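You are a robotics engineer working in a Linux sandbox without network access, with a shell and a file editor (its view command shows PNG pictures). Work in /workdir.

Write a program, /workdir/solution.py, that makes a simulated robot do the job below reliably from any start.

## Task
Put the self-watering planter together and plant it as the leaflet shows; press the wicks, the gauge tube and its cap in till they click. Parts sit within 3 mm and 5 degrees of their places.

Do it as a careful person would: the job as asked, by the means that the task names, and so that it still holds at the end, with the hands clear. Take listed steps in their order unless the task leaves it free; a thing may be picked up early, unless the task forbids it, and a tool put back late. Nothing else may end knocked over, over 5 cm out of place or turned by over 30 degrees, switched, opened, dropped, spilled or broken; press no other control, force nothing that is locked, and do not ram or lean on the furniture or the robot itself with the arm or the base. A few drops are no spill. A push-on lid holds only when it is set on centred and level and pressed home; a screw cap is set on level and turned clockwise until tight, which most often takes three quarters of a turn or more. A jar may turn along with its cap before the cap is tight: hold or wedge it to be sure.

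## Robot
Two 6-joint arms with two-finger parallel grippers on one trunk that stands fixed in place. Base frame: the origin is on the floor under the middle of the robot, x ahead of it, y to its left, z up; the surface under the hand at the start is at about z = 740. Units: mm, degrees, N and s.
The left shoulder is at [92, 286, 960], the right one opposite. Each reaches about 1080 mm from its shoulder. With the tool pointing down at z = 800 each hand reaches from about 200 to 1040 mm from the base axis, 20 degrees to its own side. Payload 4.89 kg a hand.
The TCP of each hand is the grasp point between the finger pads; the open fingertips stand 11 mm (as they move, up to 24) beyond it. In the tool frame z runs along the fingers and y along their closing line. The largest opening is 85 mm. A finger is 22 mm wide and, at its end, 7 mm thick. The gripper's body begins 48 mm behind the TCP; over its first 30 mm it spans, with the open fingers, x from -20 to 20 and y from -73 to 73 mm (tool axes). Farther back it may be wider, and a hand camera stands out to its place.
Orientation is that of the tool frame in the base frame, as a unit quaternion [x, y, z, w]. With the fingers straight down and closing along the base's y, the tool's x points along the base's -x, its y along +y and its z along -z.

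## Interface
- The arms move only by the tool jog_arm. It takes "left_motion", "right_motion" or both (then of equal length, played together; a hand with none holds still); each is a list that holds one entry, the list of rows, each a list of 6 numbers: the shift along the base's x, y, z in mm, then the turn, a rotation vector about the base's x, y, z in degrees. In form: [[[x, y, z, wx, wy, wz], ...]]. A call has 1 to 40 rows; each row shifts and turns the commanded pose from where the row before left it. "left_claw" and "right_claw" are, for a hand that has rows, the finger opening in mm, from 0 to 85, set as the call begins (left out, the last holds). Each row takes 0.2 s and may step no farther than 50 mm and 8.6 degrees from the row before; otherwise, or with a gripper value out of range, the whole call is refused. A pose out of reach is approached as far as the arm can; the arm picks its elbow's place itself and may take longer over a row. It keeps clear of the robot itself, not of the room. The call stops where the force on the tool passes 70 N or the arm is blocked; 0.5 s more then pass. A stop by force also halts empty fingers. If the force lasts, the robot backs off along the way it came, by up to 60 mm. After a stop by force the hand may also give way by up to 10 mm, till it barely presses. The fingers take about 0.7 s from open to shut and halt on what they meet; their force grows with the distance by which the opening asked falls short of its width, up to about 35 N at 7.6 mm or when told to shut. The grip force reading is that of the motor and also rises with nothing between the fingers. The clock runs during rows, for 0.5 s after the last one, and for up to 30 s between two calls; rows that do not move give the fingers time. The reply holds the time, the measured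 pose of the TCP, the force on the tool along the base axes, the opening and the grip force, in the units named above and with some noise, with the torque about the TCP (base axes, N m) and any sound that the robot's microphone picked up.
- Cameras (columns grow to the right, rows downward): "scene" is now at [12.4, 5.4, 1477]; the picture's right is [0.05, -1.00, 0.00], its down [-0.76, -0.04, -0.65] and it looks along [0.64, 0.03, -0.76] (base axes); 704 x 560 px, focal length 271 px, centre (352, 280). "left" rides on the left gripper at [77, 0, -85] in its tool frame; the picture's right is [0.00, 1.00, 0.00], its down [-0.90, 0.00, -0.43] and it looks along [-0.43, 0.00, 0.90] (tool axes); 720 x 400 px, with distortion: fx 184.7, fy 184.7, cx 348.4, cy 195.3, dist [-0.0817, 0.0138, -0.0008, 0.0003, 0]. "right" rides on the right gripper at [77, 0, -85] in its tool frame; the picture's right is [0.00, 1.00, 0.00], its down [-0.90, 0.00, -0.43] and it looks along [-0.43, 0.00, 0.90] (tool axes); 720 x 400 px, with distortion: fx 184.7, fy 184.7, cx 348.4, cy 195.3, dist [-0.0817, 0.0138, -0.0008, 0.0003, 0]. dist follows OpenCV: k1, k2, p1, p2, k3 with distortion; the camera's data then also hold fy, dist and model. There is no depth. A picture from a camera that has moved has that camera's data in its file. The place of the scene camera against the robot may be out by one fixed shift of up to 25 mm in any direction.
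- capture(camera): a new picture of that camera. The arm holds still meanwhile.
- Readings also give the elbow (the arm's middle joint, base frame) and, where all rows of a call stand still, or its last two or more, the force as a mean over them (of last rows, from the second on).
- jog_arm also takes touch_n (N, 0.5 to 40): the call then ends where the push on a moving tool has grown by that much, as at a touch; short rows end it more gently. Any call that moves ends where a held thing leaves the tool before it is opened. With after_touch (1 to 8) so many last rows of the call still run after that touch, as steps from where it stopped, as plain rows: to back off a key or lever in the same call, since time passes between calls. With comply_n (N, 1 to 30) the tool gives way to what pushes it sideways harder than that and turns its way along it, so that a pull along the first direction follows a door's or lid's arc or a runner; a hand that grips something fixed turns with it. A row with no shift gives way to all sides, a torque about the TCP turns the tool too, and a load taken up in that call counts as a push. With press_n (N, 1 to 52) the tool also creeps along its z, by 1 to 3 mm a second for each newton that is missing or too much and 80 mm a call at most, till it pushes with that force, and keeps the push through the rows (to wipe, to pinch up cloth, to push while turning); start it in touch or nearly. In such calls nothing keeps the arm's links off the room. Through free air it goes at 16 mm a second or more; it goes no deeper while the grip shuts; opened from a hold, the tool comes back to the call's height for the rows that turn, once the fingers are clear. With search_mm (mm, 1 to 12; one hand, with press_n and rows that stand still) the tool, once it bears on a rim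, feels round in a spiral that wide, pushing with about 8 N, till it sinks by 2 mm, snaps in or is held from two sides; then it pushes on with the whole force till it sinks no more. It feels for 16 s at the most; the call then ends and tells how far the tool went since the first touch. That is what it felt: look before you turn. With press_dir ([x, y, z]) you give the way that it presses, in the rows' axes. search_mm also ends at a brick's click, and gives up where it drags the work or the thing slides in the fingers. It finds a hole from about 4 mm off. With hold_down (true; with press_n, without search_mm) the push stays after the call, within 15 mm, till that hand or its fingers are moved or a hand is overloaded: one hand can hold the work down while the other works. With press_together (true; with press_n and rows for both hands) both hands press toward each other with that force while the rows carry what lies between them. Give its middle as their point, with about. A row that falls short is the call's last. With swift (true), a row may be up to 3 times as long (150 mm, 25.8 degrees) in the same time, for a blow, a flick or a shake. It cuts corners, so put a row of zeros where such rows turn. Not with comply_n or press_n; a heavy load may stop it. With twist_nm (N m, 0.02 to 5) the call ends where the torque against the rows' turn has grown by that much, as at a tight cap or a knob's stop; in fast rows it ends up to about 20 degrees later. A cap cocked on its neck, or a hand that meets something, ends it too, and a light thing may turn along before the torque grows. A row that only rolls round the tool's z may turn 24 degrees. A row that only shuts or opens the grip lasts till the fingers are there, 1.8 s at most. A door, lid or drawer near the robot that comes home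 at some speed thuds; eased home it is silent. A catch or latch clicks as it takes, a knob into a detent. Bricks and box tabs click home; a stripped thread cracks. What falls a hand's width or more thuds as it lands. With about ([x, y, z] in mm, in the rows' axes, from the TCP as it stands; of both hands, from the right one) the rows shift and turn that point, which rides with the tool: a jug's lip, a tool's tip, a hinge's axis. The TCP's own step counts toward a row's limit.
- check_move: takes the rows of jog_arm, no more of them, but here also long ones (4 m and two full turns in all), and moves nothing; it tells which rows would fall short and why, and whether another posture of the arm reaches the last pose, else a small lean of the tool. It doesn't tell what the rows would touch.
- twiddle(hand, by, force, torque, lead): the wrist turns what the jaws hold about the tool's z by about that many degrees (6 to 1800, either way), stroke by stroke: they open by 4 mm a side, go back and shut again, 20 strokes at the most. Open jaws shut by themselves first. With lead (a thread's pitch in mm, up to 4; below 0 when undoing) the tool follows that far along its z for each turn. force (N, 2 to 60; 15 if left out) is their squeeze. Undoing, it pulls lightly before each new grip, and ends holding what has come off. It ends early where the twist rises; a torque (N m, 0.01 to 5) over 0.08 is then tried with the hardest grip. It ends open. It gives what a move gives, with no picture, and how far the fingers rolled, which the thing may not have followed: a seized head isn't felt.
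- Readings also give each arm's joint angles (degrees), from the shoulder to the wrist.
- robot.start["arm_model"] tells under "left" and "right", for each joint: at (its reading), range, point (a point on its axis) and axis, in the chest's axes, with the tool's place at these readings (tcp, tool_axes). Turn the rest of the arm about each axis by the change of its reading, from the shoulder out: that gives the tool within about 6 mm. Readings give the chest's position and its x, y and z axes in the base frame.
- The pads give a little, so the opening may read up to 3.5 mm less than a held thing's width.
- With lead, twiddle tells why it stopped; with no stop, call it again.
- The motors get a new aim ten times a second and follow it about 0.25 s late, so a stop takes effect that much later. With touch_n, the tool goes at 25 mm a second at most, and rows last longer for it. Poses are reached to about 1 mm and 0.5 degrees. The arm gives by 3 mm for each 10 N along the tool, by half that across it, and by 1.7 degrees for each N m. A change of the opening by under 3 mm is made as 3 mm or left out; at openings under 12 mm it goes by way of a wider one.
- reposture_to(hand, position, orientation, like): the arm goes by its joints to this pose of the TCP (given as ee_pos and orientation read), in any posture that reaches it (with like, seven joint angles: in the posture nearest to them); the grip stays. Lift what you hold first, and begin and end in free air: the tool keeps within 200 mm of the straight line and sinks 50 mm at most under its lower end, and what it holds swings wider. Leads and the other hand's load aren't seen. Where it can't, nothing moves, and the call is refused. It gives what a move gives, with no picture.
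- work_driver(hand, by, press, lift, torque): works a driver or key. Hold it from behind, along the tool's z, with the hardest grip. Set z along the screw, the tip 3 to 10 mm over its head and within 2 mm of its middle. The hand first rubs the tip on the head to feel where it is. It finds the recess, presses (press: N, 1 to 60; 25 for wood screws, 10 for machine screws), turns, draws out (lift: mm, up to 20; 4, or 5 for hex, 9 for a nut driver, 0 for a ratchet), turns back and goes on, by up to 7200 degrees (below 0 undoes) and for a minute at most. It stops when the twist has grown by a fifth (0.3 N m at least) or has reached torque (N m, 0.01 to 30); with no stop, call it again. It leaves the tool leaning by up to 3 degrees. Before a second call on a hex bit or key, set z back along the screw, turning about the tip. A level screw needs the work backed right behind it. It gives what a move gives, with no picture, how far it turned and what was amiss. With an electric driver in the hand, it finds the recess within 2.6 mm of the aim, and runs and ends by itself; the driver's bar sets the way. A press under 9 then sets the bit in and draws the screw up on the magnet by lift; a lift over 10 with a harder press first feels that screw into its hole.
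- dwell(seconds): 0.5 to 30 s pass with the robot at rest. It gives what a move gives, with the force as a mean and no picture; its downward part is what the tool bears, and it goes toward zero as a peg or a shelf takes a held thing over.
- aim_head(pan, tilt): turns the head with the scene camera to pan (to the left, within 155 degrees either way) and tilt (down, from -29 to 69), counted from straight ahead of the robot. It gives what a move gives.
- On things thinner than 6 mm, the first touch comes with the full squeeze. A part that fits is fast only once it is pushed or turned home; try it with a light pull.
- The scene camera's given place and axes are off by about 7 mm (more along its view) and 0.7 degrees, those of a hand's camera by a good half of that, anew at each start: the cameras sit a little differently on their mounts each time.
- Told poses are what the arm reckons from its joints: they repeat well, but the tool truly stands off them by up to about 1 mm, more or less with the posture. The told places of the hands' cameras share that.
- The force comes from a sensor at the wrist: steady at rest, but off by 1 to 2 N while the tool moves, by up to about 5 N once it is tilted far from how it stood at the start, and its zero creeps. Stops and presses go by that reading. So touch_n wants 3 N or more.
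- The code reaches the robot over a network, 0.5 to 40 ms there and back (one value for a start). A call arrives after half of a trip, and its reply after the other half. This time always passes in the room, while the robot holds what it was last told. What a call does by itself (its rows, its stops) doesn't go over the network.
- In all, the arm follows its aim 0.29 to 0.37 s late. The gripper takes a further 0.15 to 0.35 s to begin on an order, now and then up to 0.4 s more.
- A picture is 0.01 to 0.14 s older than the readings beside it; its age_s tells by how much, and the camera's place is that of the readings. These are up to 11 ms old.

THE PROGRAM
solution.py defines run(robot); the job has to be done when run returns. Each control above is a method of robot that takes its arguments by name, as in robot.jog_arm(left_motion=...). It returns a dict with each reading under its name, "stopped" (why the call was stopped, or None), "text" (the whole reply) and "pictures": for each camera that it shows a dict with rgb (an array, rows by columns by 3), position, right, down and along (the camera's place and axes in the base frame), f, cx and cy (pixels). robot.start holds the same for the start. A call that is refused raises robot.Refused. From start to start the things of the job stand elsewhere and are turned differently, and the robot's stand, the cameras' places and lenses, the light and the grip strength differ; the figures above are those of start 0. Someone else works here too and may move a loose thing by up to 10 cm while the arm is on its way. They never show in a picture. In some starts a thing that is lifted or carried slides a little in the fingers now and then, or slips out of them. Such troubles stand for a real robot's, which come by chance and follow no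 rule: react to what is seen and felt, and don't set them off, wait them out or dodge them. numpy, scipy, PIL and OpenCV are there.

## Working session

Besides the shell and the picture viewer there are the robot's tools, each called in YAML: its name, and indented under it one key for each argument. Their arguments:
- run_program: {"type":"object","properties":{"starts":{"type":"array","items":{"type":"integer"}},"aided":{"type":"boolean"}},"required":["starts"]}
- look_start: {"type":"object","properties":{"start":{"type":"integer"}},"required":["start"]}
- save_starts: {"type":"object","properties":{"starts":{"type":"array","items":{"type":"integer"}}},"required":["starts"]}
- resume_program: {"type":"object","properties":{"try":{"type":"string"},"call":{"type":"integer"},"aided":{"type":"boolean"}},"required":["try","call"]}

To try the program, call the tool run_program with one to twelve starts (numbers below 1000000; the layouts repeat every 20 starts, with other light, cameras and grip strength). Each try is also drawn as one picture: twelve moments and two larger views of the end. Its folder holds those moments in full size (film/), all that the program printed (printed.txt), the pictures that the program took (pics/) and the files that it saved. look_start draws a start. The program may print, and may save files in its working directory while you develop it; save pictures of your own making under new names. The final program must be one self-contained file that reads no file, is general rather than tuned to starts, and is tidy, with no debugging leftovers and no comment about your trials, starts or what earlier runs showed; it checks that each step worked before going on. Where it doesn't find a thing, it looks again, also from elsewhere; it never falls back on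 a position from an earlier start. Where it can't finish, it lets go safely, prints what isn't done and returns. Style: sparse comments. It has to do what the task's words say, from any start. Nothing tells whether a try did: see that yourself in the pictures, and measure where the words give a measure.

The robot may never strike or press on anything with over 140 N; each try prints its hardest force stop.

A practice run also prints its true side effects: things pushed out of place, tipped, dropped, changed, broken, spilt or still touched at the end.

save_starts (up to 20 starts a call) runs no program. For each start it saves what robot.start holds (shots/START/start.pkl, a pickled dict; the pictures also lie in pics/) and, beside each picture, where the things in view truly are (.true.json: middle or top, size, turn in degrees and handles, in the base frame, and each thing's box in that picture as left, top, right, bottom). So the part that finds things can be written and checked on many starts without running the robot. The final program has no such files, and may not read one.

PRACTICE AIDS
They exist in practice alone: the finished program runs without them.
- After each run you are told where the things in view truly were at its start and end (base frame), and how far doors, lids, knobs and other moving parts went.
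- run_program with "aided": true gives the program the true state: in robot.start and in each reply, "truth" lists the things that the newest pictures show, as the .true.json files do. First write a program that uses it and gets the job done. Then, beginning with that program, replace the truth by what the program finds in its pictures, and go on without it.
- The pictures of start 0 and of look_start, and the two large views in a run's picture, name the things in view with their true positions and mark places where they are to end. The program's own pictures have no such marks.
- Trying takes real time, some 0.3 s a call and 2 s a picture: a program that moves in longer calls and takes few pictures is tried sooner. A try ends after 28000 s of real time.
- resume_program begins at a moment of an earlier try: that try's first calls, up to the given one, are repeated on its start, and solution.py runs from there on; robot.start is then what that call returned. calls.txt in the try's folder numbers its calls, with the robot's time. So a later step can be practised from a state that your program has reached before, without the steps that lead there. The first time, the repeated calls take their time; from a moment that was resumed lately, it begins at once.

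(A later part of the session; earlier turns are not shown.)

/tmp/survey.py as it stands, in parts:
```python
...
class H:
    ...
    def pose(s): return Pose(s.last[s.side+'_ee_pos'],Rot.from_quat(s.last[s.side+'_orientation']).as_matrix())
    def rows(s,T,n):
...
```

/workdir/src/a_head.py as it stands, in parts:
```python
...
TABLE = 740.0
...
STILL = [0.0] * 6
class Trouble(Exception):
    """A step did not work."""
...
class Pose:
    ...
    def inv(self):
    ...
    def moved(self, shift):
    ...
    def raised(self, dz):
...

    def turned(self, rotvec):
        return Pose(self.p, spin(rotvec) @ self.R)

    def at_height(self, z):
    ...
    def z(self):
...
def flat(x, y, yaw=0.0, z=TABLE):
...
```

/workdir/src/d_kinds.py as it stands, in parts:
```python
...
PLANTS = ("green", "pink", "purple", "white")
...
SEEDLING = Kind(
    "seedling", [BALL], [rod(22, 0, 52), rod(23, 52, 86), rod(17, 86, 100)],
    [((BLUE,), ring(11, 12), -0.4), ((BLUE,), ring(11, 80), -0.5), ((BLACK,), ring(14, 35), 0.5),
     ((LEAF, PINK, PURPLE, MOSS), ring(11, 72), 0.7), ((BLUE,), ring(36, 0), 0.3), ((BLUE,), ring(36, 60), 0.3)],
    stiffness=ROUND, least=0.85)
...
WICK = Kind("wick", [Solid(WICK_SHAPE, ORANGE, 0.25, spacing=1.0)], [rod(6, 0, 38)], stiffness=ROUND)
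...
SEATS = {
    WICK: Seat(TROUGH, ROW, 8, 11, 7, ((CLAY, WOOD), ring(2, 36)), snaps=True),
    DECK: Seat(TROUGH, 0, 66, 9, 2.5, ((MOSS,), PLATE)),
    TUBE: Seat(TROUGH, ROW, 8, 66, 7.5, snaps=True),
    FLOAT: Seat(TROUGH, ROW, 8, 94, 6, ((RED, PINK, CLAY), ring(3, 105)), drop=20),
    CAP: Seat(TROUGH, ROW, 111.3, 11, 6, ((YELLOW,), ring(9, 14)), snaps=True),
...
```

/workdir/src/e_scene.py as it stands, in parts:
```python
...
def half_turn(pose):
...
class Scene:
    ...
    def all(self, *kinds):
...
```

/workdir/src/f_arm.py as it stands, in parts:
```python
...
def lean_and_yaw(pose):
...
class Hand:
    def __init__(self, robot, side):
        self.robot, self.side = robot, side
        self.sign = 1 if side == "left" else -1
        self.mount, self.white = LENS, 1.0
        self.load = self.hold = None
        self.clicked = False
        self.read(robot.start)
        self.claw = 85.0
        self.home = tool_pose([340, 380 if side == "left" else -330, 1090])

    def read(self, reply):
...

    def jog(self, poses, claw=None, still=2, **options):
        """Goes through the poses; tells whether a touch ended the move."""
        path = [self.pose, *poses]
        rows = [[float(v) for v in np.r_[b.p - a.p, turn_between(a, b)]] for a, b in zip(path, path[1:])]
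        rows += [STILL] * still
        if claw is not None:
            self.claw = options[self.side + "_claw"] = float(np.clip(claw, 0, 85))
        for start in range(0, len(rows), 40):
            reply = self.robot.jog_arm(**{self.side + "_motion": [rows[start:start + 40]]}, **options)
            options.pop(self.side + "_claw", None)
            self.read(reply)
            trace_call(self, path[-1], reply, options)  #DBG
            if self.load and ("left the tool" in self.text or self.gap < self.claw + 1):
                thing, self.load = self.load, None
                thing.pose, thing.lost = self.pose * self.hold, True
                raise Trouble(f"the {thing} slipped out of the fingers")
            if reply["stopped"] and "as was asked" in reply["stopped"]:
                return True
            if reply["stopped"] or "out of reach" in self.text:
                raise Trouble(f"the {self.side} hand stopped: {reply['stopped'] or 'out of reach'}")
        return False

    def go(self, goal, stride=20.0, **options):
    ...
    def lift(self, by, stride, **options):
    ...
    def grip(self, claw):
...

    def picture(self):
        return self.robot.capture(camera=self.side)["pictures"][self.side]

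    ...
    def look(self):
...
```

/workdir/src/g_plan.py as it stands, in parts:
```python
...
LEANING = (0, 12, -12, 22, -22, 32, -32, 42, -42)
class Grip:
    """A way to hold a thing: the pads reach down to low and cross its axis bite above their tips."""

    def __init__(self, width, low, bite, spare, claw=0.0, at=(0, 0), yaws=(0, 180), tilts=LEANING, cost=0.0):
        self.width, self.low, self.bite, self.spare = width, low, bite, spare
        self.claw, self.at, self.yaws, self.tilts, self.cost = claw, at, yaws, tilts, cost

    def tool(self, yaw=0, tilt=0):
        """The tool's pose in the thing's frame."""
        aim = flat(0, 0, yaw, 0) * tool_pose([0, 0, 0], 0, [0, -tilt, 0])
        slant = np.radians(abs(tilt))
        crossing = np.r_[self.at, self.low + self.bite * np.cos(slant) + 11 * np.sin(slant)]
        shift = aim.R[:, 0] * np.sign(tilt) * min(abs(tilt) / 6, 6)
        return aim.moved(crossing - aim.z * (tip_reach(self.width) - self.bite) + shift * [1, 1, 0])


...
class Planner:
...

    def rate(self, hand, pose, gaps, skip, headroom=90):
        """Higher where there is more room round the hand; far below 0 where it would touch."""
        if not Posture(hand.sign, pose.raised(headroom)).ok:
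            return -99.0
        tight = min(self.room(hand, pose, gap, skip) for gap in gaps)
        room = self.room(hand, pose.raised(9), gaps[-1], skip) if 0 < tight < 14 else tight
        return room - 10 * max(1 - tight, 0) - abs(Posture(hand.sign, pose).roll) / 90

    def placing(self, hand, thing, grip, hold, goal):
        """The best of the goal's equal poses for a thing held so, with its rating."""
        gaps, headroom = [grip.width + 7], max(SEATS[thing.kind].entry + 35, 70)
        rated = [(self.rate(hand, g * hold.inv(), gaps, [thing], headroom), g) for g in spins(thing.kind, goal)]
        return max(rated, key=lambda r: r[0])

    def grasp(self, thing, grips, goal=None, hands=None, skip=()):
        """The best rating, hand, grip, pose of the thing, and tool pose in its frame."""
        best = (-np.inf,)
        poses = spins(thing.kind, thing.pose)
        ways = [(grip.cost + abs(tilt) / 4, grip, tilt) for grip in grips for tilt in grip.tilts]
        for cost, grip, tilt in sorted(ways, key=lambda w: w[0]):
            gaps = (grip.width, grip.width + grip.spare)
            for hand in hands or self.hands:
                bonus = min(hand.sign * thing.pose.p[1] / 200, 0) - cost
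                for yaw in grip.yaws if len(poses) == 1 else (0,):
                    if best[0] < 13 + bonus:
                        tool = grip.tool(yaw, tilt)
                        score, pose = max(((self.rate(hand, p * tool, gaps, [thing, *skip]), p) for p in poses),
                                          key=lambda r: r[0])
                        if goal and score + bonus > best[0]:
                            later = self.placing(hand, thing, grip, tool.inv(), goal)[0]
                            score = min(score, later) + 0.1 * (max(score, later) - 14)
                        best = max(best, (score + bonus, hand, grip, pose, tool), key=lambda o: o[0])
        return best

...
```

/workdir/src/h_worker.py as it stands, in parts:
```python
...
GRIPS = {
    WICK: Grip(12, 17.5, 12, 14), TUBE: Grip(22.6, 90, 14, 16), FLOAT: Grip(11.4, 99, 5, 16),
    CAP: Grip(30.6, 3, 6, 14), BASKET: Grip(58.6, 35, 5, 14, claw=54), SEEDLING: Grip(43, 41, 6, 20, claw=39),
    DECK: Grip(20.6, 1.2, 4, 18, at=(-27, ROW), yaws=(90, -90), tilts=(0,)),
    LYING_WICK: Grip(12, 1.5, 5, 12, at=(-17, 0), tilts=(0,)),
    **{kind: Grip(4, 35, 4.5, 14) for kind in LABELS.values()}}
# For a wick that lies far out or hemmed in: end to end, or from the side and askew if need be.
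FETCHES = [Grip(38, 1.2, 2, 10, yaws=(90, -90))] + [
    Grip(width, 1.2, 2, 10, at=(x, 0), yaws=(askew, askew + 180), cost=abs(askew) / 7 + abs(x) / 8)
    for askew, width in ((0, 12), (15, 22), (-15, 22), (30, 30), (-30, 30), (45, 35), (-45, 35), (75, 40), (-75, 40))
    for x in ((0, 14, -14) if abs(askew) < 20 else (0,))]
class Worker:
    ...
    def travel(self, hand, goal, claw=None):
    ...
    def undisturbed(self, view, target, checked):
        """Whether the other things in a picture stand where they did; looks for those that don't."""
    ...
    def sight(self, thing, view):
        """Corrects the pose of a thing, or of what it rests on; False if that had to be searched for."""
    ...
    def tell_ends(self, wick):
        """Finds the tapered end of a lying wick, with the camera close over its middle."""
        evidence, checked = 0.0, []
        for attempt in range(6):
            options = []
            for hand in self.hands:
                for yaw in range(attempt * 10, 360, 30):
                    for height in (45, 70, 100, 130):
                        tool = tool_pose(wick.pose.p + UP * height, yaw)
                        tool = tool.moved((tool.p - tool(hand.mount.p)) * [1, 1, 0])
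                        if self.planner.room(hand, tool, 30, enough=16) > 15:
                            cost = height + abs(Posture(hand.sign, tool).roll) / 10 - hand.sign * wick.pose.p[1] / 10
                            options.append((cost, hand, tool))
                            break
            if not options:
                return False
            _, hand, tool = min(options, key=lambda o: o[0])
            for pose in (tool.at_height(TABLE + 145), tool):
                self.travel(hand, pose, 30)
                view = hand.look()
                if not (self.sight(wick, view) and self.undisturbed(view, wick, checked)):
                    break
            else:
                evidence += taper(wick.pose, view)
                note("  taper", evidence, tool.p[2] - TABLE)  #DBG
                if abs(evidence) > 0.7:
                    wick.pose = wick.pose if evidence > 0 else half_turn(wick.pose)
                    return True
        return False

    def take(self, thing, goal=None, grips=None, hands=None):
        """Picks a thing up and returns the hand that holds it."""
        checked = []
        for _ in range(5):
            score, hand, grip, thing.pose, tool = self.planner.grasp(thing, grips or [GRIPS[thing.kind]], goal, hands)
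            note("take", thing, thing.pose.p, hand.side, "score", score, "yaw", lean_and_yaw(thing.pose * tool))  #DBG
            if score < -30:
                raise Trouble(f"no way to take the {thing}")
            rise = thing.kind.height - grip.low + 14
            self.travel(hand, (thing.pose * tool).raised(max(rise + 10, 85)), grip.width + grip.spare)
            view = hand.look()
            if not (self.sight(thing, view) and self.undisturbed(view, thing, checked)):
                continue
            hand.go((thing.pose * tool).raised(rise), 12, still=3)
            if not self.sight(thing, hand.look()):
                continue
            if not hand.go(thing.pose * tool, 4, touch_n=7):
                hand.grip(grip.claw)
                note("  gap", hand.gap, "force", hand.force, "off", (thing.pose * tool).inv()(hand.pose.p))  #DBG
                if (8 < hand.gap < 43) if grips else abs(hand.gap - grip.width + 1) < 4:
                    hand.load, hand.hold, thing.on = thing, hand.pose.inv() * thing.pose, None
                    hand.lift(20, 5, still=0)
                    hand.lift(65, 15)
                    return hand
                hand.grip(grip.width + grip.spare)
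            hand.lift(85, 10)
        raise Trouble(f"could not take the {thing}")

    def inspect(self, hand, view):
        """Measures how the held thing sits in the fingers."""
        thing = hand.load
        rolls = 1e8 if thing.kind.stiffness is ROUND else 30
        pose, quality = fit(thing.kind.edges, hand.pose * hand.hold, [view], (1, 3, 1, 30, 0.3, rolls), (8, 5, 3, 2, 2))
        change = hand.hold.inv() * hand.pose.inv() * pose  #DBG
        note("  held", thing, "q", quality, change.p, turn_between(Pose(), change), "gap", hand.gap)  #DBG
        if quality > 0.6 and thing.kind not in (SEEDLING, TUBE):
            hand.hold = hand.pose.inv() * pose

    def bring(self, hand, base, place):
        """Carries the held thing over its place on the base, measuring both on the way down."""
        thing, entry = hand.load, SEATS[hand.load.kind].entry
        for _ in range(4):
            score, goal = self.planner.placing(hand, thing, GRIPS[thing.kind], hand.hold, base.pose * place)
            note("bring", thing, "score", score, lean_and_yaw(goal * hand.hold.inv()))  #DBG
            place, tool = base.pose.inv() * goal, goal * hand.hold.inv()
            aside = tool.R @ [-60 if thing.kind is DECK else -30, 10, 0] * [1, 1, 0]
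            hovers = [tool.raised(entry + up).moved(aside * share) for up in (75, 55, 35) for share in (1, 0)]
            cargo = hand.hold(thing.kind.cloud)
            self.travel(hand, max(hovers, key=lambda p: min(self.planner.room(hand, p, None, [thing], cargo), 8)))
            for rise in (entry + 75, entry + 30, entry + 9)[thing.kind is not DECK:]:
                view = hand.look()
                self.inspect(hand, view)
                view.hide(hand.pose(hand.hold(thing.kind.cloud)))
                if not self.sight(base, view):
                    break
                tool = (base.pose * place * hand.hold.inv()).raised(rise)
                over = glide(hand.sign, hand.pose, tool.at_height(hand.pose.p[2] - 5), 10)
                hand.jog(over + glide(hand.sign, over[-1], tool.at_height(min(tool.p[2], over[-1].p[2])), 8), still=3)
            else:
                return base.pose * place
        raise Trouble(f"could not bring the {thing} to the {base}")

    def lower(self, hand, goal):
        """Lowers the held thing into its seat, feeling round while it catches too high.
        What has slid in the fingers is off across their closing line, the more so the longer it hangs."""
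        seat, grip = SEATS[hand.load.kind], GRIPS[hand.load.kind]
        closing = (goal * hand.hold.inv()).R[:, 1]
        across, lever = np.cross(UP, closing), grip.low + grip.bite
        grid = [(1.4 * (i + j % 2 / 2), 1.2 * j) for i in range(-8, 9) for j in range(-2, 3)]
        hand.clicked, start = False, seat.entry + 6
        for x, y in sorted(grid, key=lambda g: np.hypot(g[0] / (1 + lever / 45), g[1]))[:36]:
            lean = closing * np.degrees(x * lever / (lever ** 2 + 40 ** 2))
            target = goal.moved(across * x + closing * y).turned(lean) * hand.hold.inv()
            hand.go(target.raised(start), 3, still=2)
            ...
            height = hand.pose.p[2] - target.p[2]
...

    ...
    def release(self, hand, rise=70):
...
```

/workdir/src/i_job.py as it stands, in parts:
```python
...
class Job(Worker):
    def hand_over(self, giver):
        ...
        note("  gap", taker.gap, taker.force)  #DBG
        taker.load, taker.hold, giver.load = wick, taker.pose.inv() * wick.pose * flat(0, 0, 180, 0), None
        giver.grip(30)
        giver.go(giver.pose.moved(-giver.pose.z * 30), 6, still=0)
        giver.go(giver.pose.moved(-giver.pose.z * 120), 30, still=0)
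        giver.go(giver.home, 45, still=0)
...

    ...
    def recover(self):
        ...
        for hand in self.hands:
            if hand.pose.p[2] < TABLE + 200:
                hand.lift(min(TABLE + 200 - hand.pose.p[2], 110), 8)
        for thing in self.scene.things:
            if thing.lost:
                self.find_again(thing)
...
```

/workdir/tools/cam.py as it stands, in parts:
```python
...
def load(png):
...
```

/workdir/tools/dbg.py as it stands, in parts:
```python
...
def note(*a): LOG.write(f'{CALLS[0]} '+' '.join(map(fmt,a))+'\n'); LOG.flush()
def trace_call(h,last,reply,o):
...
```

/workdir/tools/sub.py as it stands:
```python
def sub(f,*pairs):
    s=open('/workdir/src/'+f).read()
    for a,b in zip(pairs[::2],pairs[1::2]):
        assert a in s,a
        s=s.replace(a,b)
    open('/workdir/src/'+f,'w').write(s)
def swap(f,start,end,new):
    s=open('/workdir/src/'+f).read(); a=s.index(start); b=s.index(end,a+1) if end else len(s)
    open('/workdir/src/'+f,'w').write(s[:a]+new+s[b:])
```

```bash
cd /workdir && cp -r src v/src_034 && cat > /tmp/e.py <<'E'
exec(open('/workdir/tools/sub.py').read())
sub('f_arm.py',
"        self.load = self.hold = None\n","        self.load = self.hold = self.manner = None\n",
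'''        for start in range(0, len(rows), 40):
            reply = self.robot.jog_arm(**{self.side + "_motion": [rows[start:start + 40]]}, **options)
            options.pop(self.side + "_claw", None)
            self.read(reply)
            trace_call(self, path[-1], reply, options)  #DBG
            if self.load and ("left the tool" in self.text or self.gap < self.claw + 1):
''','''        size = 8 if self.load and self.manner.gentle else 40
        for start in range(0, len(rows), size):
            reply = self.send(rows[start:start + size], **options)
            options.pop(self.side + "_claw", None)
            trace_call(self, path[-1], reply, options)  #DBG
            if self.load and not self.holds():
''',
'''reply["stopped"] or "out of reach" in self.text:''','''reply["stopped"] or "out of reach" in reply["text"]:''',
'''    def jog(self, poses,''','''    def send(self, rows, **options):
        reply = self.robot.jog_arm(**{self.side + "_motion": [rows]}, **options)
        self.read(reply)
        return reply

    def mean_squeeze(self, count):
        return np.mean([self.send([STILL])[self.side + "_gripper_force"] for _ in range(count)])

    def holds(self):
        if "left the tool" in self.text:
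            return False
        if self.manner.gentle:
            return self.squeeze > 0.35 or self.mean_squeeze(10) > 0.16
        return self.gap > self.claw + 1

    def jog(self, poses,''',
'''    def picture(self):''','''    def cradle(self, widest):
        """Shuts the fingers a little more each time, till they just bear a soft thing."""
        for claw in np.arange(widest, widest - 8, -0.25):
            self.grip(claw + 3.5)
            self.grip(claw)
            if self.squeeze > 0.25 and self.mean_squeeze(4) > 0.45:
                self.lift(8, 2)
                borne = self.mean_squeeze(5)
                note("  cradle", claw, self.gap, borne)  #DBG
                if borne > 0.45:
                    return True
                self.lift(-8, 2)
        return False

    def picture(self):''')
sub('g_plan.py',
'''    """A way to hold a thing: the pads reach down to low and cross its axis bite above their tips."""

    def __init__(self, width, low, bite, spare, claw=0.0, at=(0, 0), yaws=(0, 180), tilts=LEANING, cost=0.0):
        self.width, self.low, self.bite, self.spare = width, low, bite, spare
        self.claw, self.at, self.yaws, self.tilts, self.cost = claw, at, yaws, tilts, cost
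''','''    """A way to hold a thing: the pads reach down to low and cross its axis bite above their tips.
    Held so, it has to be let go at drop above its seat."""

    def __init__(self, width, low, bite, spare, claw=0.0, at=(0, 0), yaws=(0, 180), tilts=LEANING, cost=0.0,
                 gentle=False, drop=0.0):
        self.width, self.low, self.bite, self.spare = width, low, bite, spare
        self.claw, self.at, self.yaws, self.tilts, self.cost = claw, at, yaws, tilts, cost
        self.gentle, self.drop = gentle, drop
''',
'''    def rate(self, hand, pose, gaps, skip, headroom=90):''','''    def rate(self, hand, pose, gaps, skip, headroom=90, approach=()):''',
'''        room = self.room(hand, pose.raised(9), gaps[-1], skip) if 0 < tight < 14 else tight
''','''        if tight > 0 and pose.z[2] > -0.99:
            tight = min([tight] + [self.room(hand, pose.backed(d), gaps[-1], skip, enough=22) - 8 for d in approach])
        room = self.room(hand, pose.raised(9), gaps[-1], skip) if 0 < tight < 14 else tight
''',
"self.rate(hand, g * hold.inv(), gaps, [thing], headroom), g)","self.rate(hand, g.raised(grip.drop) * hold.inv(), gaps, [thing], headroom), g)",
'''                        score, pose = max(((self.rate(hand, p * tool, gaps, [thing, *skip]), p) for p in poses),
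                                          key=lambda r: r[0])''','''                        score, pose = max(((self.rate(hand, p * tool, gaps, [thing], approach=(50, 95)), p)
                                           for p in poses), key=lambda r: r[0])''',
"goal=None, hands=None, skip=()):","goal=None, hands=None):")
sub('a_head.py','''    def turned(self''','''    def backed(self, by):
        return self.moved(-self.z * by)

    def turned(self''')
sub('h_worker.py',
" SEEDLING: Grip(43, 41, 6, 20, claw=39),","",
'''# For a wick that''','''# A root ball is best taken from the side, under leaves that stand out beyond it.
UNDER_LEAVES = Grip(43, 31, -2, 20, claw=44.2, tilts=(32, -32, 40, -40), gentle=True, drop=10)
SLIM = [Grip(43, 41, 6, 20, claw=43.6, tilts=(0,), gentle=True), UNDER_LEAVES]
BUSHY = [Grip(43, 41, 6, 20, claw=47.6, tilts=(0,), gentle=True, cost=25), UNDER_LEAVES]
ROOT_GRIPS = dict(zip(PLANTS, (SLIM, BUSHY, SLIM, BUSHY)))
# For a wick that''',
'''                        if self.planner.room(hand, tool, 30, enough=16) > 15:''',
'''                        if all(self.planner.room(hand, p, 30, enough=16) > 15 for p in (tool, tool.at_height(TABLE + 145))):''')
swap('h_worker.py','    def take(self','    def inspect','''    def take(self, thing, goal=None, grips=None):
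        """Picks a thing up and returns the hand that holds it."""
        checked = []
        grips = grips or (ROOT_GRIPS[thing.colour] if thing.kind is SEEDLING else [GRIPS[thing.kind]])
        for _ in range(5):
            score, hand, grip, thing.pose, tool = self.planner.grasp(thing, grips, goal)
            note("take", thing, thing.pose.p, hand.side, "score", score, "yaw", lean_and_yaw(thing.pose * tool))  #DBG
            if score < -40:
                raise Trouble(f"no way to take the {thing}")
            back = min(thing.kind.height - grip.low + 14, 55 if tool.z[2] > -0.99 else 99)
            self.travel(hand, (thing.pose * tool).backed(max(back + 10, 90)), grip.width + grip.spare)
            view = hand.look()
            if not (self.sight(thing, view) and self.undisturbed(view, thing, checked)):
                continue
            hand.go((thing.pose * tool).backed(back), 12, still=3)
            if not self.sight(thing, hand.look()):
                continue
            if not hand.go(thing.pose * tool, 4, touch_n=7):
                hold = hand.pose.inv() * thing.pose
                if self.close(hand, grip):
                    hand.load, hand.hold, hand.manner, thing.on = thing, hold, grip, None
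                    hand.lift(20, 5, still=0)
                    hand.lift(65, 15)
                    return hand
                hand.grip(grip.width + grip.spare)
            hand.go(hand.pose.backed(85), 10)
        raise Trouble(f"could not take the {thing}")

    def close(self, hand, grip):
        """Shuts the fingers; tells whether the thing is between them."""
        if grip.gentle:
            return hand.cradle(grip.claw)
        hand.grip(grip.claw)
        note("  gap", hand.gap, "force", hand.force)  #DBG
        return 8 < hand.gap < 43 if grip in FETCHES else abs(hand.gap - grip.width + 1) < 4

''')
sub('h_worker.py',
"hand, thing, GRIPS[thing.kind], hand.hold, base.pose * place)","hand, thing, hand.manner, hand.hold, base.pose * place)",
"        seat, grip = SEATS[hand.load.kind], GRIPS[hand.load.kind]\n","        seat, grip = SEATS[hand.load.kind], hand.manner\n",
"        closing = (goal * hand.hold.inv()).R[:, 1]\n","        goal, closing = goal.raised(grip.drop), (goal * hand.hold.inv()).R[:, 1]\n",
"hand.clicked, start = False, seat.entry + 6","hand.clicked, start = False, seat.entry - grip.drop + 6")
sub('i_job.py',
"        taker.load, taker.hold, giver.load = wick, taker.pose.inv() * wick.pose * flat(0, 0, 180, 0), None\n",
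"        taker.load, taker.manner, giver.load = wick, GRIPS[WICK], None\n        taker.hold = half_turn(taker.pose.inv() * wick.pose)\n",
"giver.pose.moved(-giver.pose.z * 30)","giver.pose.backed(30)","giver.pose.moved(-giver.pose.z * 120)","giver.pose.backed(120)",
'''            if hand.pose.p[2] < TABLE + 200:
''','''            if hand.pose.p[2] < TABLE + 200:
                if hand.load is None:
                    hand.grip(hand.gap + 6)
''')
E
python /tmp/e.py && python tools/build.py && ls runs | tr '\n' ' ' | cut -c1-50; grep -n "def release" -A8 src/h_worker.py
```

```text
002_start1 003_start9 004_start9 005_start3 005_st
266:    def release(self, hand, rise=70):
267-        hand.load = None
268-        hand.grip(hand.gap + 8)
269-        hand.lift(15, 4, still=0)
270-        hand.lift(rise - 15, 15, still=3)
```

```bash
cd /workdir && cat > /tmp/e.py <<'E'
exec(open('/workdir/tools/sub.py').read())
swap('h_worker.py','    def release(self',None,'''    def release(self, hand):
        hand.load = None
        hand.grip(hand.gap + (11 if hand.manner.gentle else 8))
        hand.go(hand.pose.backed(20), 4, still=0)
        hand.lift(50, 15, still=3)
''')
E
python /tmp/e.py && grep -n "release(" src/*.py && grep -n "def cradle" src/f_arm.py && python tools/build.py
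```

```text
src/h_worker.py:266:    def release(self, hand):
src/i_job.py:42:        self.release(hand)
src/i_job.py:53:        self.release(hand)
130:    def cradle(self, widest):
```

run_program:
  starts: [10,11,14,15,16,17]
  aided: true

```text
start 10: the program ran to its end; ended at 1258 s after 744 calls; force stops 0; side effects: none; picture: runs/035_start10/film.png
truly, at the start (base frame, mm): stoneware trough middle [594.0, -62.0, 777.0], turned 94.0 degrees; planter deck middle [737.0, 20.0, 752.0], turned -90.0 degrees; gauge float middle [690.0, 359.0, 799.0], turned 175.0 degrees; mesh basket middle [556.0, 296.0, 762.0], turned -179.0 degrees; green shamrock seedling middle [482.0, -13.0, 790.0], turned 162.0 degrees; green plant label middle [749.0, -367.0, 769.0], turned -75.0 degrees; mesh basket middle [461.0, 355.0, 762.0], turned -74.0 degrees; pink cyclamen seedling middle [473.0, -291.0, 792.0], turned 83.0 degrees; pink plant label middle [791.0, -356.0, 769.0], turned -75.0 degrees; mesh basket middle [434.0, 86.0, 762.0], turned 47.0 degrees; purple shamrock seedling middle [382.0, -311.0, 790.0], turned -77.0 degrees; purple plant label middle [771.0, -279.0, 769.0], turned -75.0 degrees; mesh basket middle [554.0, 189.0, 762.0], turned 78.0 degrees; white cyclamen seedling middle [445.0, -96.0, 792.0], turned -79.0 degrees; white plant label middle [729.0, -290.0, 769.0], turned -75.0 degrees; clay wick middle [746.0, 429.0, 764.0], turned 175.0 degrees
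truly, at the end (base frame, mm): stoneware trough middle [594.0, -62.0, 777.0], turned 94.0 degrees; planter deck middle [594.0, -63.0, 818.0], turned 94.0 degrees; gauge float middle [571.0, 86.0, 802.0], turned 155.0 degrees; mesh basket middle [581.0, -54.0, 805.0], turned -133.0 degrees; green shamrock seedling middle [591.0, -201.0, 837.0], turned 147.0 degrees; green plant label middle [644.0, -198.0, 839.0], turned 94.0 degrees; mesh basket middle [591.0, -202.0, 805.0], turned -105.0 degrees; pink cyclamen seedling middle [587.0, -126.0, 839.0], turned 102.0 degrees; pink plant label middle [638.0, -124.0, 839.0], turned 95.0 degrees; mesh basket middle [586.0, -127.0, 805.0], turned 47.0 degrees; purple shamrock seedling middle [584.0, -53.0, 837.0], turned -47.0 degrees; purple plant label middle [633.0, -50.0, 839.0], turned 94.0 degrees; mesh basket middle [575.0, 21.0, 805.0], turned 153.0 degrees; white cyclamen seedling middle [577.0, 19.0, 839.0], turned -37.0 degrees; white plant label middle [627.0, 24.0, 839.0], turned 95.0 degrees; clay wick middle [576.0, 21.0, 767.0], turned 15.0 degrees

start 11: the program ran to its end; ended at 1321 s after 806 calls; force stops 0; side effects: none; picture: runs/035_start11/film.png
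truly, at the start (base frame, mm): stoneware trough middle [595.0, 20.0, 777.0], turned -90.0 degrees; planter deck middle [737.0, 20.0, 752.0], turned -90.0 degrees; gauge float middle [727.0, 355.0, 799.0], turned 178.0 degrees; mesh basket middle [483.0, 143.0, 762.0], turned -157.0 degrees; green shamrock seedling middle [458.0, -301.0, 790.0], turned -170.0 degrees; green plant label middle [749.0, -365.0, 769.0], turned -90.0 degrees; mesh basket middle [477.0, 303.0, 762.0], turned -74.0 degrees; pink cyclamen seedling middle [579.0, -255.0, 792.0], turned -52.0 degrees; pink plant label middle [793.0, -366.0, 769.0], turned -90.0 degrees; mesh basket middle [903.0, 315.0, 762.0], turned -107.0 degrees; purple shamrock seedling middle [607.0, -347.0, 790.0], turned -86.0 degrees; purple plant label middle [793.0, -286.0, 769.0], turned -90.0 degrees; mesh basket middle [576.0, 374.0, 762.0], turned 178.0 degrees; white cyclamen seedling middle [472.0, -213.0, 792.0], turned 85.0 degrees; white plant label middle [749.0, -285.0, 769.0], turned -90.0 degrees; clay wick middle [779.0, 428.0, 764.0], turned 178.0 degrees
truly, at the end (base frame, mm): stoneware trough middle [595.0, 20.0, 777.0], turned -90.0 degrees; planter deck middle [595.0, 20.0, 818.0], turned -90.0 degrees; gauge float middle [607.0, -130.0, 802.0], turned 144.0 degrees; mesh basket middle [608.0, 9.0, 805.0], turned 173.0 degrees; green shamrock seedling middle [608.0, 157.0, 837.0], turned -170.0 degrees; green plant label middle [749.0, -365.0, 769.0], turned -90.0 degrees; mesh basket middle [607.0, -64.0, 805.0], turned -118.0 degrees; pink cyclamen seedling middle [609.0, 82.0, 839.0], turned -40.0 degrees; pink plant label middle [793.0, -366.0, 769.0], turned -90.0 degrees; mesh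 basket middle [608.0, 157.0, 805.0], turned -122.0 degrees; purple shamrock seedling middle [608.0, 12.0, 837.0], turned -42.0 degrees; purple plant label middle [793.0, -286.0, 769.0], turned -90.0 degrees; mesh basket middle [608.0, 83.0, 805.0], turned 119.0 degrees; white cyclamen seedling middle [606.0, -62.0, 839.0], turned 178.0 degrees; white plant label middle [749.0, -285.0, 769.0], turned -90.0 degrees; clay wick middle [607.0, 10.0, 767.0], turned 1.0 degrees
Trouble: the deck does not go in.
Trouble: the white seedling slipped out of the fingers.
Trouble: the white seedling is not to be found.
Not done: white seedling, green label, pink label, purple label, white label

start 14: the program ran to its end; ended at 1450 s after 791 calls; force stops 0; side effects: none; picture: runs/035_start14/film.png
truly, at the start (base frame, mm): stoneware trough middle [678.0, 32.0, 777.0], turned 92.0 degrees; planter deck middle [841.0, 35.0, 752.0], turned -91.0 degrees; gauge float middle [817.0, 398.0, 799.0], turned -176.0 degrees; mesh basket middle [619.0, 280.0, 762.0], turned 106.0 degrees; green shamrock seedling middle [722.0, -298.0, 790.0], turned -160.0 degrees; green plant label middle [823.0, -328.0, 769.0], turned -85.0 degrees; mesh basket middle [576.0, 383.0, 762.0], turned -26.0 degrees; pink cyclamen seedling middle [505.0, -62.0, 792.0], turned 71.0 degrees; pink plant label middle [867.0, -324.0, 769.0], turned -85.0 degrees; mesh basket middle [707.0, 305.0, 762.0], turned -6.0 degrees; purple shamrock seedling middle [1000.0, -172.0, 790.0], turned -158.0 degrees; purple plant label middle [860.0, -244.0, 769.0], turned -85.0 degrees; mesh basket middle [684.0, 419.0, 762.0], turned -124.0 degrees; white cyclamen seedling middle [739.0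, -221.0, 792.0], turned 54.0 degrees; white plant label middle [816.0, -248.0, 769.0], turned -85.0 degrees; clay wick middle [862.0, 477.0, 764.0], turned -176.0 degrees
truly, at the end (base frame, mm): stoneware trough middle [678.0, 32.0, 777.0], turned 92.0 degrees; planter deck middle [678.0, 31.0, 818.0], turned 92.0 degrees; gauge float middle [661.0, 181.0, 802.0], turned 156.0 degrees; mesh basket middle [665.0, 40.0, 805.0], turned 0.0 degrees; green shamrock seedling middle [670.0, -107.0, 837.0], turned -175.0 degrees; green plant label middle [722.0, -106.0, 839.0], turned 91.0 degrees; mesh basket middle [670.0, -108.0, 805.0], turned -71.0 degrees; pink cyclamen seedling middle [671.0, -33.0, 839.0], turned 55.0 degrees; pink plant label middle [720.0, -32.0, 839.0], turned 92.0 degrees; mesh basket middle [663.0, 115.0, 805.0], turned 39.0 degrees; purple shamrock seedling middle [665.0, 42.0, 837.0], turned 38.0 degrees; purple plant label middle [717.0, 42.0, 839.0], turned 92.0 degrees; mesh basket middle [669.0, -34.0, 805.0], turned -94.0 degrees; white cyclamen seedling middle [660.0, 116.0, 839.0], turned -141.0 degrees; white plant label middle [715.0, 116.0, 839.0], turned 92.0 degrees; gauge tube middle [661.0, 181.0, 806.0], turned 154.0 degrees

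start 15: the program ran to its end; ended at 1331 s after 735 calls; force stops 0; side effects: none; picture: runs/035_start15/film.png
truly, at the start (base frame, mm): stoneware trough middle [703.0, 51.0, 777.0], turned -93.0 degrees; planter deck middle [845.0, 58.0, 752.0], turned -89.0 degrees; gauge float middle [825.0, 395.0, 799.0], turned 180.0 degrees; mesh basket middle [561.0, 203.0, 762.0], turned 33.0 degrees; green shamrock seedling middle [761.0, -208.0, 790.0], turned 115.0 degrees; green plant label middle [844.0, -291.0, 769.0], turned -106.0 degrees; mesh basket middle [528.0, 378.0, 762.0], turned -143.0 degrees; pink cyclamen seedling middle [529.0, -6.0, 792.0], turned -178.0 degrees; pink plant label middle [886.0, -303.0, 769.0], turned -106.0 degrees; mesh basket middle [698.0, 348.0, 762.0], turned -177.0 degrees; purple shamrock seedling middle [536.0, -202.0, 790.0], turned -60.0 degrees; purple plant label middle [908.0, -226.0, 769.0], turned -106.0 degrees; mesh basket middle [664.0, 453.0, 762.0], turned -173.0 degrees; white cyclamen seedling middle [629.0, -246.0, 792.0], turned 177.0 degrees; white plant label middle [866.0, -214.0, 769.0], turned -106.0 degrees; clay wick middle [875.0, 470.0, 764.0], turned 180.0 degrees
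truly, at the end (base frame, mm): stoneware trough middle [703.0, 51.0, 777.0], turned -93.0 degrees; planter deck middle [703.0, 52.0, 818.0], turned -93.0 degrees; gauge float middle [706.0, -99.0, 802.0], turned 143.0 degrees; mesh basket middle [714.0, 41.0, 805.0], turned 3.0 degrees; green shamrock seedling middle [724.0, 187.0, 837.0], turned 10.0 degrees; green plant label middle [671.0, 191.0, 839.0], turned -94.0 degrees; mesh basket middle [718.0, 115.0, 805.0], turned 157.0 degrees; pink cyclamen seedling middle [716.0, 116.0, 839.0], turned -178.0 degrees; pink plant label middle [666.0, 118.0, 839.0], turned -93.0 degrees; mesh basket middle [710.0, -34.0, 805.0], turned 138.0 degrees; purple shamrock seedling middle [714.0, 41.0, 837.0], turned -30.0 degrees; purple plant label middle [662.0, 43.0, 839.0], turned -93.0 degrees; mesh basket middle [724.0, 189.0, 805.0], turned 157.0 degrees; white cyclamen seedling middle [708.0, -35.0, 839.0], turned 164.0 degrees; white plant label middle [658.0, -30.0, 839.0], turned -94.0 degrees; clay wick middle [710.0, -34.0, 767.0], turned -8.0 degrees

start 16: the program ran to its end; ended at 915 s after 461 calls; force stops 0; side effects: none; picture: runs/035_start16/film.png
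truly, at the start (base frame, mm): stoneware trough middle [695.0, 20.0, 777.0], turned -90.0 degrees; planter deck middle [819.0, 40.0, 752.0], turned 90.0 degrees; gauge float middle [816.0, 356.0, 799.0], turned -175.0 degrees; mesh basket middle [716.0, 350.0, 762.0], turned -123.0 degrees; green shamrock seedling middle [578.0, -44.0, 790.0], turned 166.0 degrees; green plant label middle [856.0, -370.0, 769.0], turned -90.0 degrees; mesh basket middle [519.0, 181.0, 762.0], turned 24.0 degrees; pink cyclamen seedling middle [590.0, -163.0, 792.0], turned -120.0 degrees; pink plant label middle [900.0, -371.0, 769.0], turned -90.0 degrees; mesh basket middle [545.0, 40.0, 762.0], turned -88.0 degrees; purple shamrock seedling middle [483.0, -297.0, 790.0], turned 81.0 degrees; purple plant label middle [901.0, -291.0, 769.0], turned -90.0 degrees; mesh basket middle [516.0, 393.0, 762.0], turned -106.0 degrees; white cyclamen seedling middle [632.0, -260.0, 792.0], turned -114.0 degrees; white plant label middle [857.0, -290.0, 769.0], turned -90.0 degrees; clay wick middle [859.0, 435.0, 764.0], turned -175.0 degrees
truly, at the end (base frame, mm): stoneware trough middle [695.0, 20.0, 777.0], turned -90.0 degrees; planter deck middle [695.0, 20.0, 818.0], turned -90.0 degrees; mesh basket middle [716.0, 350.0, 762.0], turned -123.0 degrees; green shamrock seedling middle [578.0, -44.0, 790.0], turned 166.0 degrees; green plant label middle [856.0, -370.0, 769.0], turned -90.0 degrees; mesh basket middle [519.0, 181.0, 762.0], turned 24.0 degrees; pink cyclamen seedling middle [590.0, -163.0, 792.0], turned -120.0 degrees; pink plant label middle [900.0, -371.0, 769.0], turned -90.0 degrees; mesh basket middle [545.0, 40.0, 762.0], turned -88.0 degrees; purple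 shamrock seedling middle [483.0, -297.0, 790.0], turned 81.0 degrees; purple plant label middle [901.0, -291.0, 769.0], turned -90.0 degrees; mesh basket middle [516.0, 393.0, 762.0], turned -106.0 degrees; white cyclamen seedling middle [632.0, -260.0, 792.0], turned -114.0 degrees; white plant label middle [857.0, -290.0, 769.0], turned -90.0 degrees; clay wick middle [707.0, 84.0, 767.0], turned 0.0 degrees; gauge tube middle [707.0, -130.0, 806.0], turned 149.0 degrees
Trouble: could not take the cap.
Trouble: could not take the cap.
Trouble: could not take the cap.
Trouble: could not take the cap.
Not done: cap, basket 1, basket 2, basket 3, basket 4, green seedling, pink seedling, purple seedling, white seedling, green label, pink label, purple label, white label

start 17: the program ran to its end; ended at 1093 s after 611 calls; force stops 0; side effects: none; picture: runs/035_start17/film.png
truly, at the start (base frame, mm): stoneware trough middle [602.0, 22.0, 777.0], turned -87.0 degrees; planter deck middle [737.0, 20.0, 752.0], turned -90.0 degrees; gauge float middle [715.0, 355.0, 799.0], turned 177.0 degrees; mesh basket middle [432.0, 65.0, 762.0], turned -22.0 degrees; green shamrock seedling middle [352.0, -237.0, 790.0], turned 116.0 degrees; green plant label middle [816.0, -346.0, 769.0], turned -58.0 degrees; mesh basket middle [409.0, 308.0, 762.0], turned -155.0 degrees; pink cyclamen seedling middle [466.0, -232.0, 792.0], turned 125.0 degrees; pink plant label middle [853.0, -323.0, 769.0], turned -58.0 degrees; mesh basket middle [630.0, 324.0, 762.0], turned 163.0 degrees; purple shamrock seedling middle [432.0, -72.0, 790.0], turned -60.0 degrees; purple plant label middle [811.0, -255.0, 769.0], turned -58.0 degrees; mesh basket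 middle [537.0, 281.0, 762.0], turned 12.0 degrees; white cyclamen seedling middle [602.0, -231.0, 792.0], turned 0.0 degrees; white plant label middle [774.0, -278.0, 769.0], turned -58.0 degrees; clay wick middle [769.0, 428.0, 764.0], turned 177.0 degrees
truly, at the end (base frame, mm): stoneware trough middle [602.0, 22.0, 777.0], turned -87.0 degrees; planter deck middle [602.0, 22.0, 818.0], turned -87.0 degrees; gauge float middle [622.0, -128.0, 802.0], turned 139.0 degrees; mesh basket middle [614.0, 13.0, 805.0], turned -22.0 degrees; green shamrock seedling middle [607.0, 160.0, 837.0], turned -153.0 degrees; green plant label middle [816.0, -346.0, 769.0], turned -58.0 degrees; mesh basket middle [611.0, 86.0, 805.0], turned -111.0 degrees; pink cyclamen seedling middle [611.0, 87.0, 839.0], turned -175.0 degrees; pink plant label middle [853.0, -323.0, 769.0], turned -58.0 degrees; mesh basket middle [607.0, 160.0, 805.0], turned 148.0 degrees; purple shamrock seedling middle [616.0, 13.0, 837.0], turned -45.0 degrees; purple plant label middle [811.0, -255.0, 769.0], turned -58.0 degrees; mesh basket middle [618.0, -62.0, 805.0], turned -123.0 degrees; white cyclamen seedling middle [621.0, -39.0, 854.0], turned 57.0 degrees; white plant label middle [774.0, -278.0, 769.0], turned -58.0 degrees; clay wick middle [618.0, -62.0, 767.0], turned 14.0 degrees
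Trouble: the white seedling slipped out of the fingers.
Trouble: the white seedling is not to be found.
Not done: white seedling, green label, pink label, purple label, white label
```

```bash
cd /workdir && N=22 python tools/odd.py 035 | cut -c1-170
```

```text
# 035_start10 calls 744 snap 15 14 13 13 19 20 
   [float] 244 T held float [2.3 -0.8 0.2] tilt 1 yaw 175.53
   [green seedling] 387 cradle 42.35 42.50 0.86
   [pink seedling] 451 cradle 42.70 42.80 0.60
   [purple seedling] 546 cradle 41.95 42.20 0.66
   [white seedling] 619 cradle 42.20 42.20 0.64
# 035_start11 calls 806 snap 16 15 16 16 25 26 Trouble: the deck does not go in.
Trouble: the white seedling slipped out of the fingers.
Trouble: the white seedling is not to be found.
Not done: white seedli
   [wick 2] 83 found again wick [364.7 199.1 740] [362 200 740] -0.06
   87 take wick [364.5 199.2 740] left score 13.03 yaw [0 0 0] 75.19
   [deck] 229 lower True [2.1 -0.3 9.4] [0.5 0.9 -0.9]
   232 lower True [-0.5 0.6 8.9] [0.9 1 -3]
   238 lower True [0.8 0.7 8.9] [0.2 0.7 -1]
   250 lower True [2.5 1.2 9.4] [0.7 0.8 -2.1]
   332 TROUBLE the deck does not go in
   [green seedling] 532 cradle 42.10 42.50 1.26
   [pink seedling] 585 cradle 42.45 42.90 0.84
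   604 T held pink seedling [-2.8 0.5 0.2] tilt 0 yaw -66.98
   [purple seedling] 654 cradle 42.60 42.90 0.54
   [white seedling] 742 cradle 44.20 45.10 0.38
   755 cradle 43.95 44.80 1.30
   762 T held white seedling [-1.8 -15.7 -0.2] tilt 1 yaw 117.32
   765 T held white seedling [-1.1 -15.3 -0.6] tilt 1 yaw 116.81
   780 TROUBLE the white seedling slipped out of the fingers
   784 T off white seedling [607.2 -64.4 861.3] [-0.5 1.7 -22.3] tilt 0
   806 TROUBLE the white seedling is not to be found
# 035_start14 calls 791 snap 14 15 15 16 19 12 
   [wick 2] 83 found again wick [506 197.4 740] [506 200 740] -0.37
   87 take wick [506 197.3 740] left score 13.95 yaw [0 0 0] -15.49
   [wick 3] 149 found again wick [503.9 200.6 740] [506 200 740] -0.12
   153 take wick [503.4 200.6 740] left score 13.02 yaw [0 0 0] 75.21
   [wick 4] 215 found again wick [509.2 199.6 740] [506 200 740] 0.32
   219 take wick [508.4 199.6 740] left score 13.07 yaw [0 0 0] 74.95
   [deck] 277 lower True [-1.5 0.4 9.2] [0 -0.1 -1.2]
   280 lower True [1.3 0.3 9.1] [-0.2 -0.2 -1.4]
   286 lower True [-0.6 -1.4 8.2] [0.9 0.8 -2.5]
   [basket 3] 413 T held basket [-0.1 -0.5 -3] tilt 0 yaw 134.95
   413 held basket q 0.65 [-1.1 0 -1.9] [0 -0.3 0] gap 56.80
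   [green seedling] 469 cradle 42.35 42.40 0.72
   [pink seedling] 521 cradle 42.45 42.40 0.38
   534 cradle 42.20 42.80 0.66
   [purple seedling] 628 cradle 41.95 42.00 1.32
   [white seedling] 692 cradle 42.20 42.40 0.92
# 035_start15 calls 735 snap 14 17 15 15 20 20 
   [wick 2] 84 found again wick [457.6 108 740] [461 110 740] -14.77
   88 take wick [457.6 108.1 740] left score 13.93 yaw [0 0 0] -29.15
   [wick 3] 151 found again wick [461.2 112.8 740] [461 110 740] 0.04
   155 take wick [461.6 112.7 740] left score 13.92 yaw [0 0 0] -15.02
   [wick 4] 217 found again wick [460 110.2 740] [461 110 740] -0.04
   221 take wick [460 109.7 740] left score 13.92 yaw [0 0 0] -29.78
   [green seedling] 461 cradle 42.45 42.40 0.76
   [pink seedling] 540 cradle 42.70 42.80 0.92
   [purple seedling] 588 cradle 42.10 42.00 1.16
   [white seedling] 640 cradle 42.45 42.40 0.92
   [green label] 678 T off white seedling [709.8 -32.7 839.7] [-1.3 -3.2 -0.7] tilt 0
# 035_start16 calls 461 snap 15 14 14 15 28 Trouble: could not take the cap.
Trouble: could not take the cap.
Trouble: could not take the cap.
Trouble: could not take the cap.
Not done: cap, basket 1, bas
   [wick 4] 167 found again wick [431.6 288.7 740] [431 290 740] 0.26
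   171 take wick [431.4 288.7 740] left score 14.00 yaw [0 0 0] 0.49
   [deck] 229 lower True [-1.6 -0.2 7.4] [0 0.2 -1.9]
   232 lower True [1.7 0.5 8.5] [-0.6 -0.1 -1.6]
   238 lower True [-1.1 -1.1 8.9] [-0.6 -0.5 -1.1]
   [cap] 303 take cap [821.1 296.7 759.3] left score 8.08 yaw [0 0 0] 0.00
   311 take cap [820.9 296.4 759.3] left score 8.08 yaw [0 0 0] 0.00
   319 take cap [820.8 296.5 759.3] left score 8.08 yaw [0 0 0] 0.00
   327 take cap [820.9 296.4 759.3] left score 8.08 yaw [0 0 0] 0.00
   335 TROUBLE could not take the cap
   337 take cap [821.2 296.9 759.3] left score 8.08 yaw [0 0 0] 0.00
   345 take cap [821.1 296.7 759.3] left score 8.08 yaw [0 0 0] 0.00
   353 take cap [821.1 296.7 759.3] left score 8.08 yaw [0 0 0] 0.00
   361 take cap [821 296.6 759.3] left score 8.08 yaw [0 0 0] 0.00
   369 take cap [821 296.9 759.3] left score 8.08 yaw [0 0 0] 0.00
   377 TROUBLE could not take the cap
   379 take cap [820.9 296.7 759.3] left score 8.08 yaw [0 0 0] 0.00
   387 take cap [820.9 296.4 759.3] left score 8.08 yaw [0 0 0] 0.00
   395 take cap [821.1 296.8 759.3] left score 8.08 yaw [0 0 0] 0.00
   403 take cap [821.2 296.8 759.3] left score 8.08 yaw [0 0 0] 0.00
   411 take cap [821.4 296.7 759.3] left score 8.08 yaw [0 0 0] 0.00
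   419 TROUBLE could not take the cap
# 035_start17 calls 611 snap 17 13 16 15 21 25 Trouble: the white seedling slipped out of the fingers.
Trouble: the white seedling is not to be found.
Not done: white seedling, green label, pink label, purpl
   [green seedling] 398 cradle 42.20 42.40 1.22
   [pink seedling] 449 cradle 42.45 42.40 0.66
   [purple seedling] 493 cradle 42.60 42.80 0.64
   [white seedling] 553 cradle 43.95 44.00 0.90
   569 T held white seedling [1.9 -2 -5.9] tilt 15 yaw -28.14
   572 T held white seedling [1.9 -1.8 -6.1] tilt 16 yaw -28.14
   585 TROUBLE the white seedling slipped out of the fingers
   589 T off white seedling [618.4 -62.2 876.4] [1.6 22.9 -22.4] tilt 41
   611 TROUBLE the white seedling is not to be found
```

```bash
cd /workdir && awk '$1>=295 && $1<=304' runs/035_start16/log.txt | cut -c1-150; echo; awk '$1>=735 && $1<=781' runs/035_start11/log.txt | grep -v ' ~ [lr] ' | cut -c1-150;  echo; awk '$1>=528 && $1<=586' runs/035_start17/log.txt | grep -v ' ~ [lr] '| cut -c1-150; grep -h "take .*seedling" runs/035*/log.txt | grep -e pink -e white | cut -c1-120
```

```text
295 ~ view 295
295 ~ badge 1.00
295 == cap
295 take cap [820.8 295.7 759.3] left score 8.08 yaw [0.0 -0.0 0.0] 0.00
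296 ~ l [819.5 295.5 876.1] err [-1.3 -0.2 0.4] [0.1 -0.3 0.1] F [-0.4 -0.4 0.1] gap 44.80 0.00 t 600.30
297 ~ view 297
297   see parts rack q 0.79 by [0.0 0.2 0.0] -0.00
298 ~ l [821.0 296.4 810.9] err [0.2 0.5 0.2] [0.1 0.2 0.1] F [-0.4 -0.3 1.0] gap 44.80 0.20 t 602.80
299 ~ view 299
299   see parts rack q 0.79 by [0.3 0.8 0.0] 0.02
300 ~ l [821.0 296.4 785.5] err [-0.1 -0.3 -0.2] [0.1 0.3 0.1] F [-0.2 -0.3 0.7] gap 44.80 0.10 t 605.40
301 ~ l [821.1 296.3 785.8] err [0.1 -0.1 0.3] [0.0 -0.3 -0.0] F [-0.4 -0.3 0.9] gap 0.00 28.20 t 607.80
301   gap 0.00 force [-0.4 -0.3 0.9]
302 ~ l [821.1 296.3 785.8] err [0.0 0.0 0.0] [0.0 0.0 0.0] F [-0.4 -0.3 0.9] gap 45.10 0.00 t 610.30
303 ~ l [820.8 296.3 870.3] err [-0.3 0.2 -0.5] [0.0 0.0 0.0] F [-0.7 -0.3 0.9] gap 45.10 0.00 t 613.20
303 take cap [821.1 296.7 759.3] left score 8.08 yaw [0.0 -0.0 0.0] 0.00
304 ~ l [821.4 296.5 875.9] err [0.3 -0.2 0.2] [0.1 -0.0 0.1] F [-0.4 -0.4 0.5] gap 45.10 0.10 t 615.30

742   cradle 44.20 45.10 0.38
755   cradle 43.95 44.80 1.30
757 bring white seedling score 11.10 [32.1 -0.2 0.0] 89.85
762    T held white seedling [-1.8 -15.7 -0.2] tilt 1 yaw 117.32
762 ~ view 762
762   held white seedling q 0.00 [-0.0 -0.0 -0.0] [0.0 -0.0 -0.0] gap 44.80
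762   see trough q 0.82 by [0.2 -0.0 0.0] -0.03
762 ~ slots 0.88 [0.1 0.1 66.0]
765    T held white seedling [-1.1 -15.3 -0.6] tilt 1 yaw 116.81
765 ~ view 765
765   held white seedling q 0.00 [-0.0 -0.0 -0.0] [0.0 -0.0 0.0] gap 44.80
765   see trough q 0.63 by [-0.2 0.1 0.0] -0.00
765 ~ slots 0.90 [0.0 0.1 66.0]
767   over [-0.8 -0.2 35.5] [-0.1 0.1 -0.3] [0.7 -0.2 -1.8]
780 TROUBLE the white seedling slipped out of the fingers

530   lower False [0.0 0.7 -2.0] [0.4 0.4 0.5]
534 ~ view 534
534 ~ badge 1.00
534 == white seedling
534 take white seedling [600.1 -230.3 740.0] right score 2.75 yaw [16.0 -27.7 0.0] 30.00
536 ~ view 536
536   see white seedling q 0.82 by [0.3 0.3 0.0] -0.00
538 ~ view 538
538   see white seedling q 0.84 by [0.3 0.1 0.0] -0.00
553   cradle 43.95 44.00 0.90
555 bring white seedling score 11.45 [32.0 -0.1 0.0] 89.89
569    T held white seedling [1.9 -2.0 -5.9] tilt 15 yaw -28.14
569 ~ view 569
569   held white seedling q 0.06 [-0.4 -0.5 -0.2] [0.0 -0.7 -0.0] gap 44.00
569   see trough q 0.82 by [-0.0 -0.0 -0.0] -0.01
569 ~ slots 0.87 [0.6 0.5 66.0]
572    T held white seedling [1.9 -1.8 -6.1] tilt 16 yaw -28.14
572 ~ view 572
572   held white seedling q 0.24 [-0.8 -1.1 -0.4] [0.0 -1.1 0.0] gap 44.00
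572   see trough q 0.59 by [-0.2 0.1 -0.0] 0.05
572 ~ slots 0.92 [0.6 0.7 66.0]
574   over [0.3 -0.4 34.5] [-0.2 0.0 -0.3] [0.3 0.4 -0.8]
585 TROUBLE the white seedling slipped out of the fingers
418 take pink seedling [471.0 -293.6 740.0] right score 3.67 yaw [0.0 32.0 -0.0] 0.00
586 take white seedling [444.8 -96.3 740.0] right score 3.47 yaw [-22.6 22.6 0.0] 45.00
554 take pink seedling [579.5 -254.7 740.0] right score 3.64 yaw [8.3 -30.9 0.0] 15.00
725 take white seedling [471.4 -214.2 740.0] right score 2.72 yaw [-16.0 -27.7 0.0] -30.00
490 take pink seedling [503.9 -62.6 740.0] right score 3.62 yaw [-16.0 27.7 0.0] 30.00
650 take white seedling [737.8 -221.7 740.0] left score 2.09 yaw [16.0 -27.7 0.0] -150.00
511 take pink seedling [530.2 -7.6 740.0] right score 3.67 yaw [16.0 -27.7 0.0] 30.00
609 take white seedling [630.3 -246.3 740.0] right score 3.38 yaw [0.0 32.0 -0.0] 0.00
418 take pink seedling [465.2 -233.9 740.0] right score 3.60 yaw [-16.0 -27.7 0.0] -30.00
534 take white seedling [600.1 -230.3 740.0] right score 2.75 yaw [16.0 -27.7 0.0] 30.00
```

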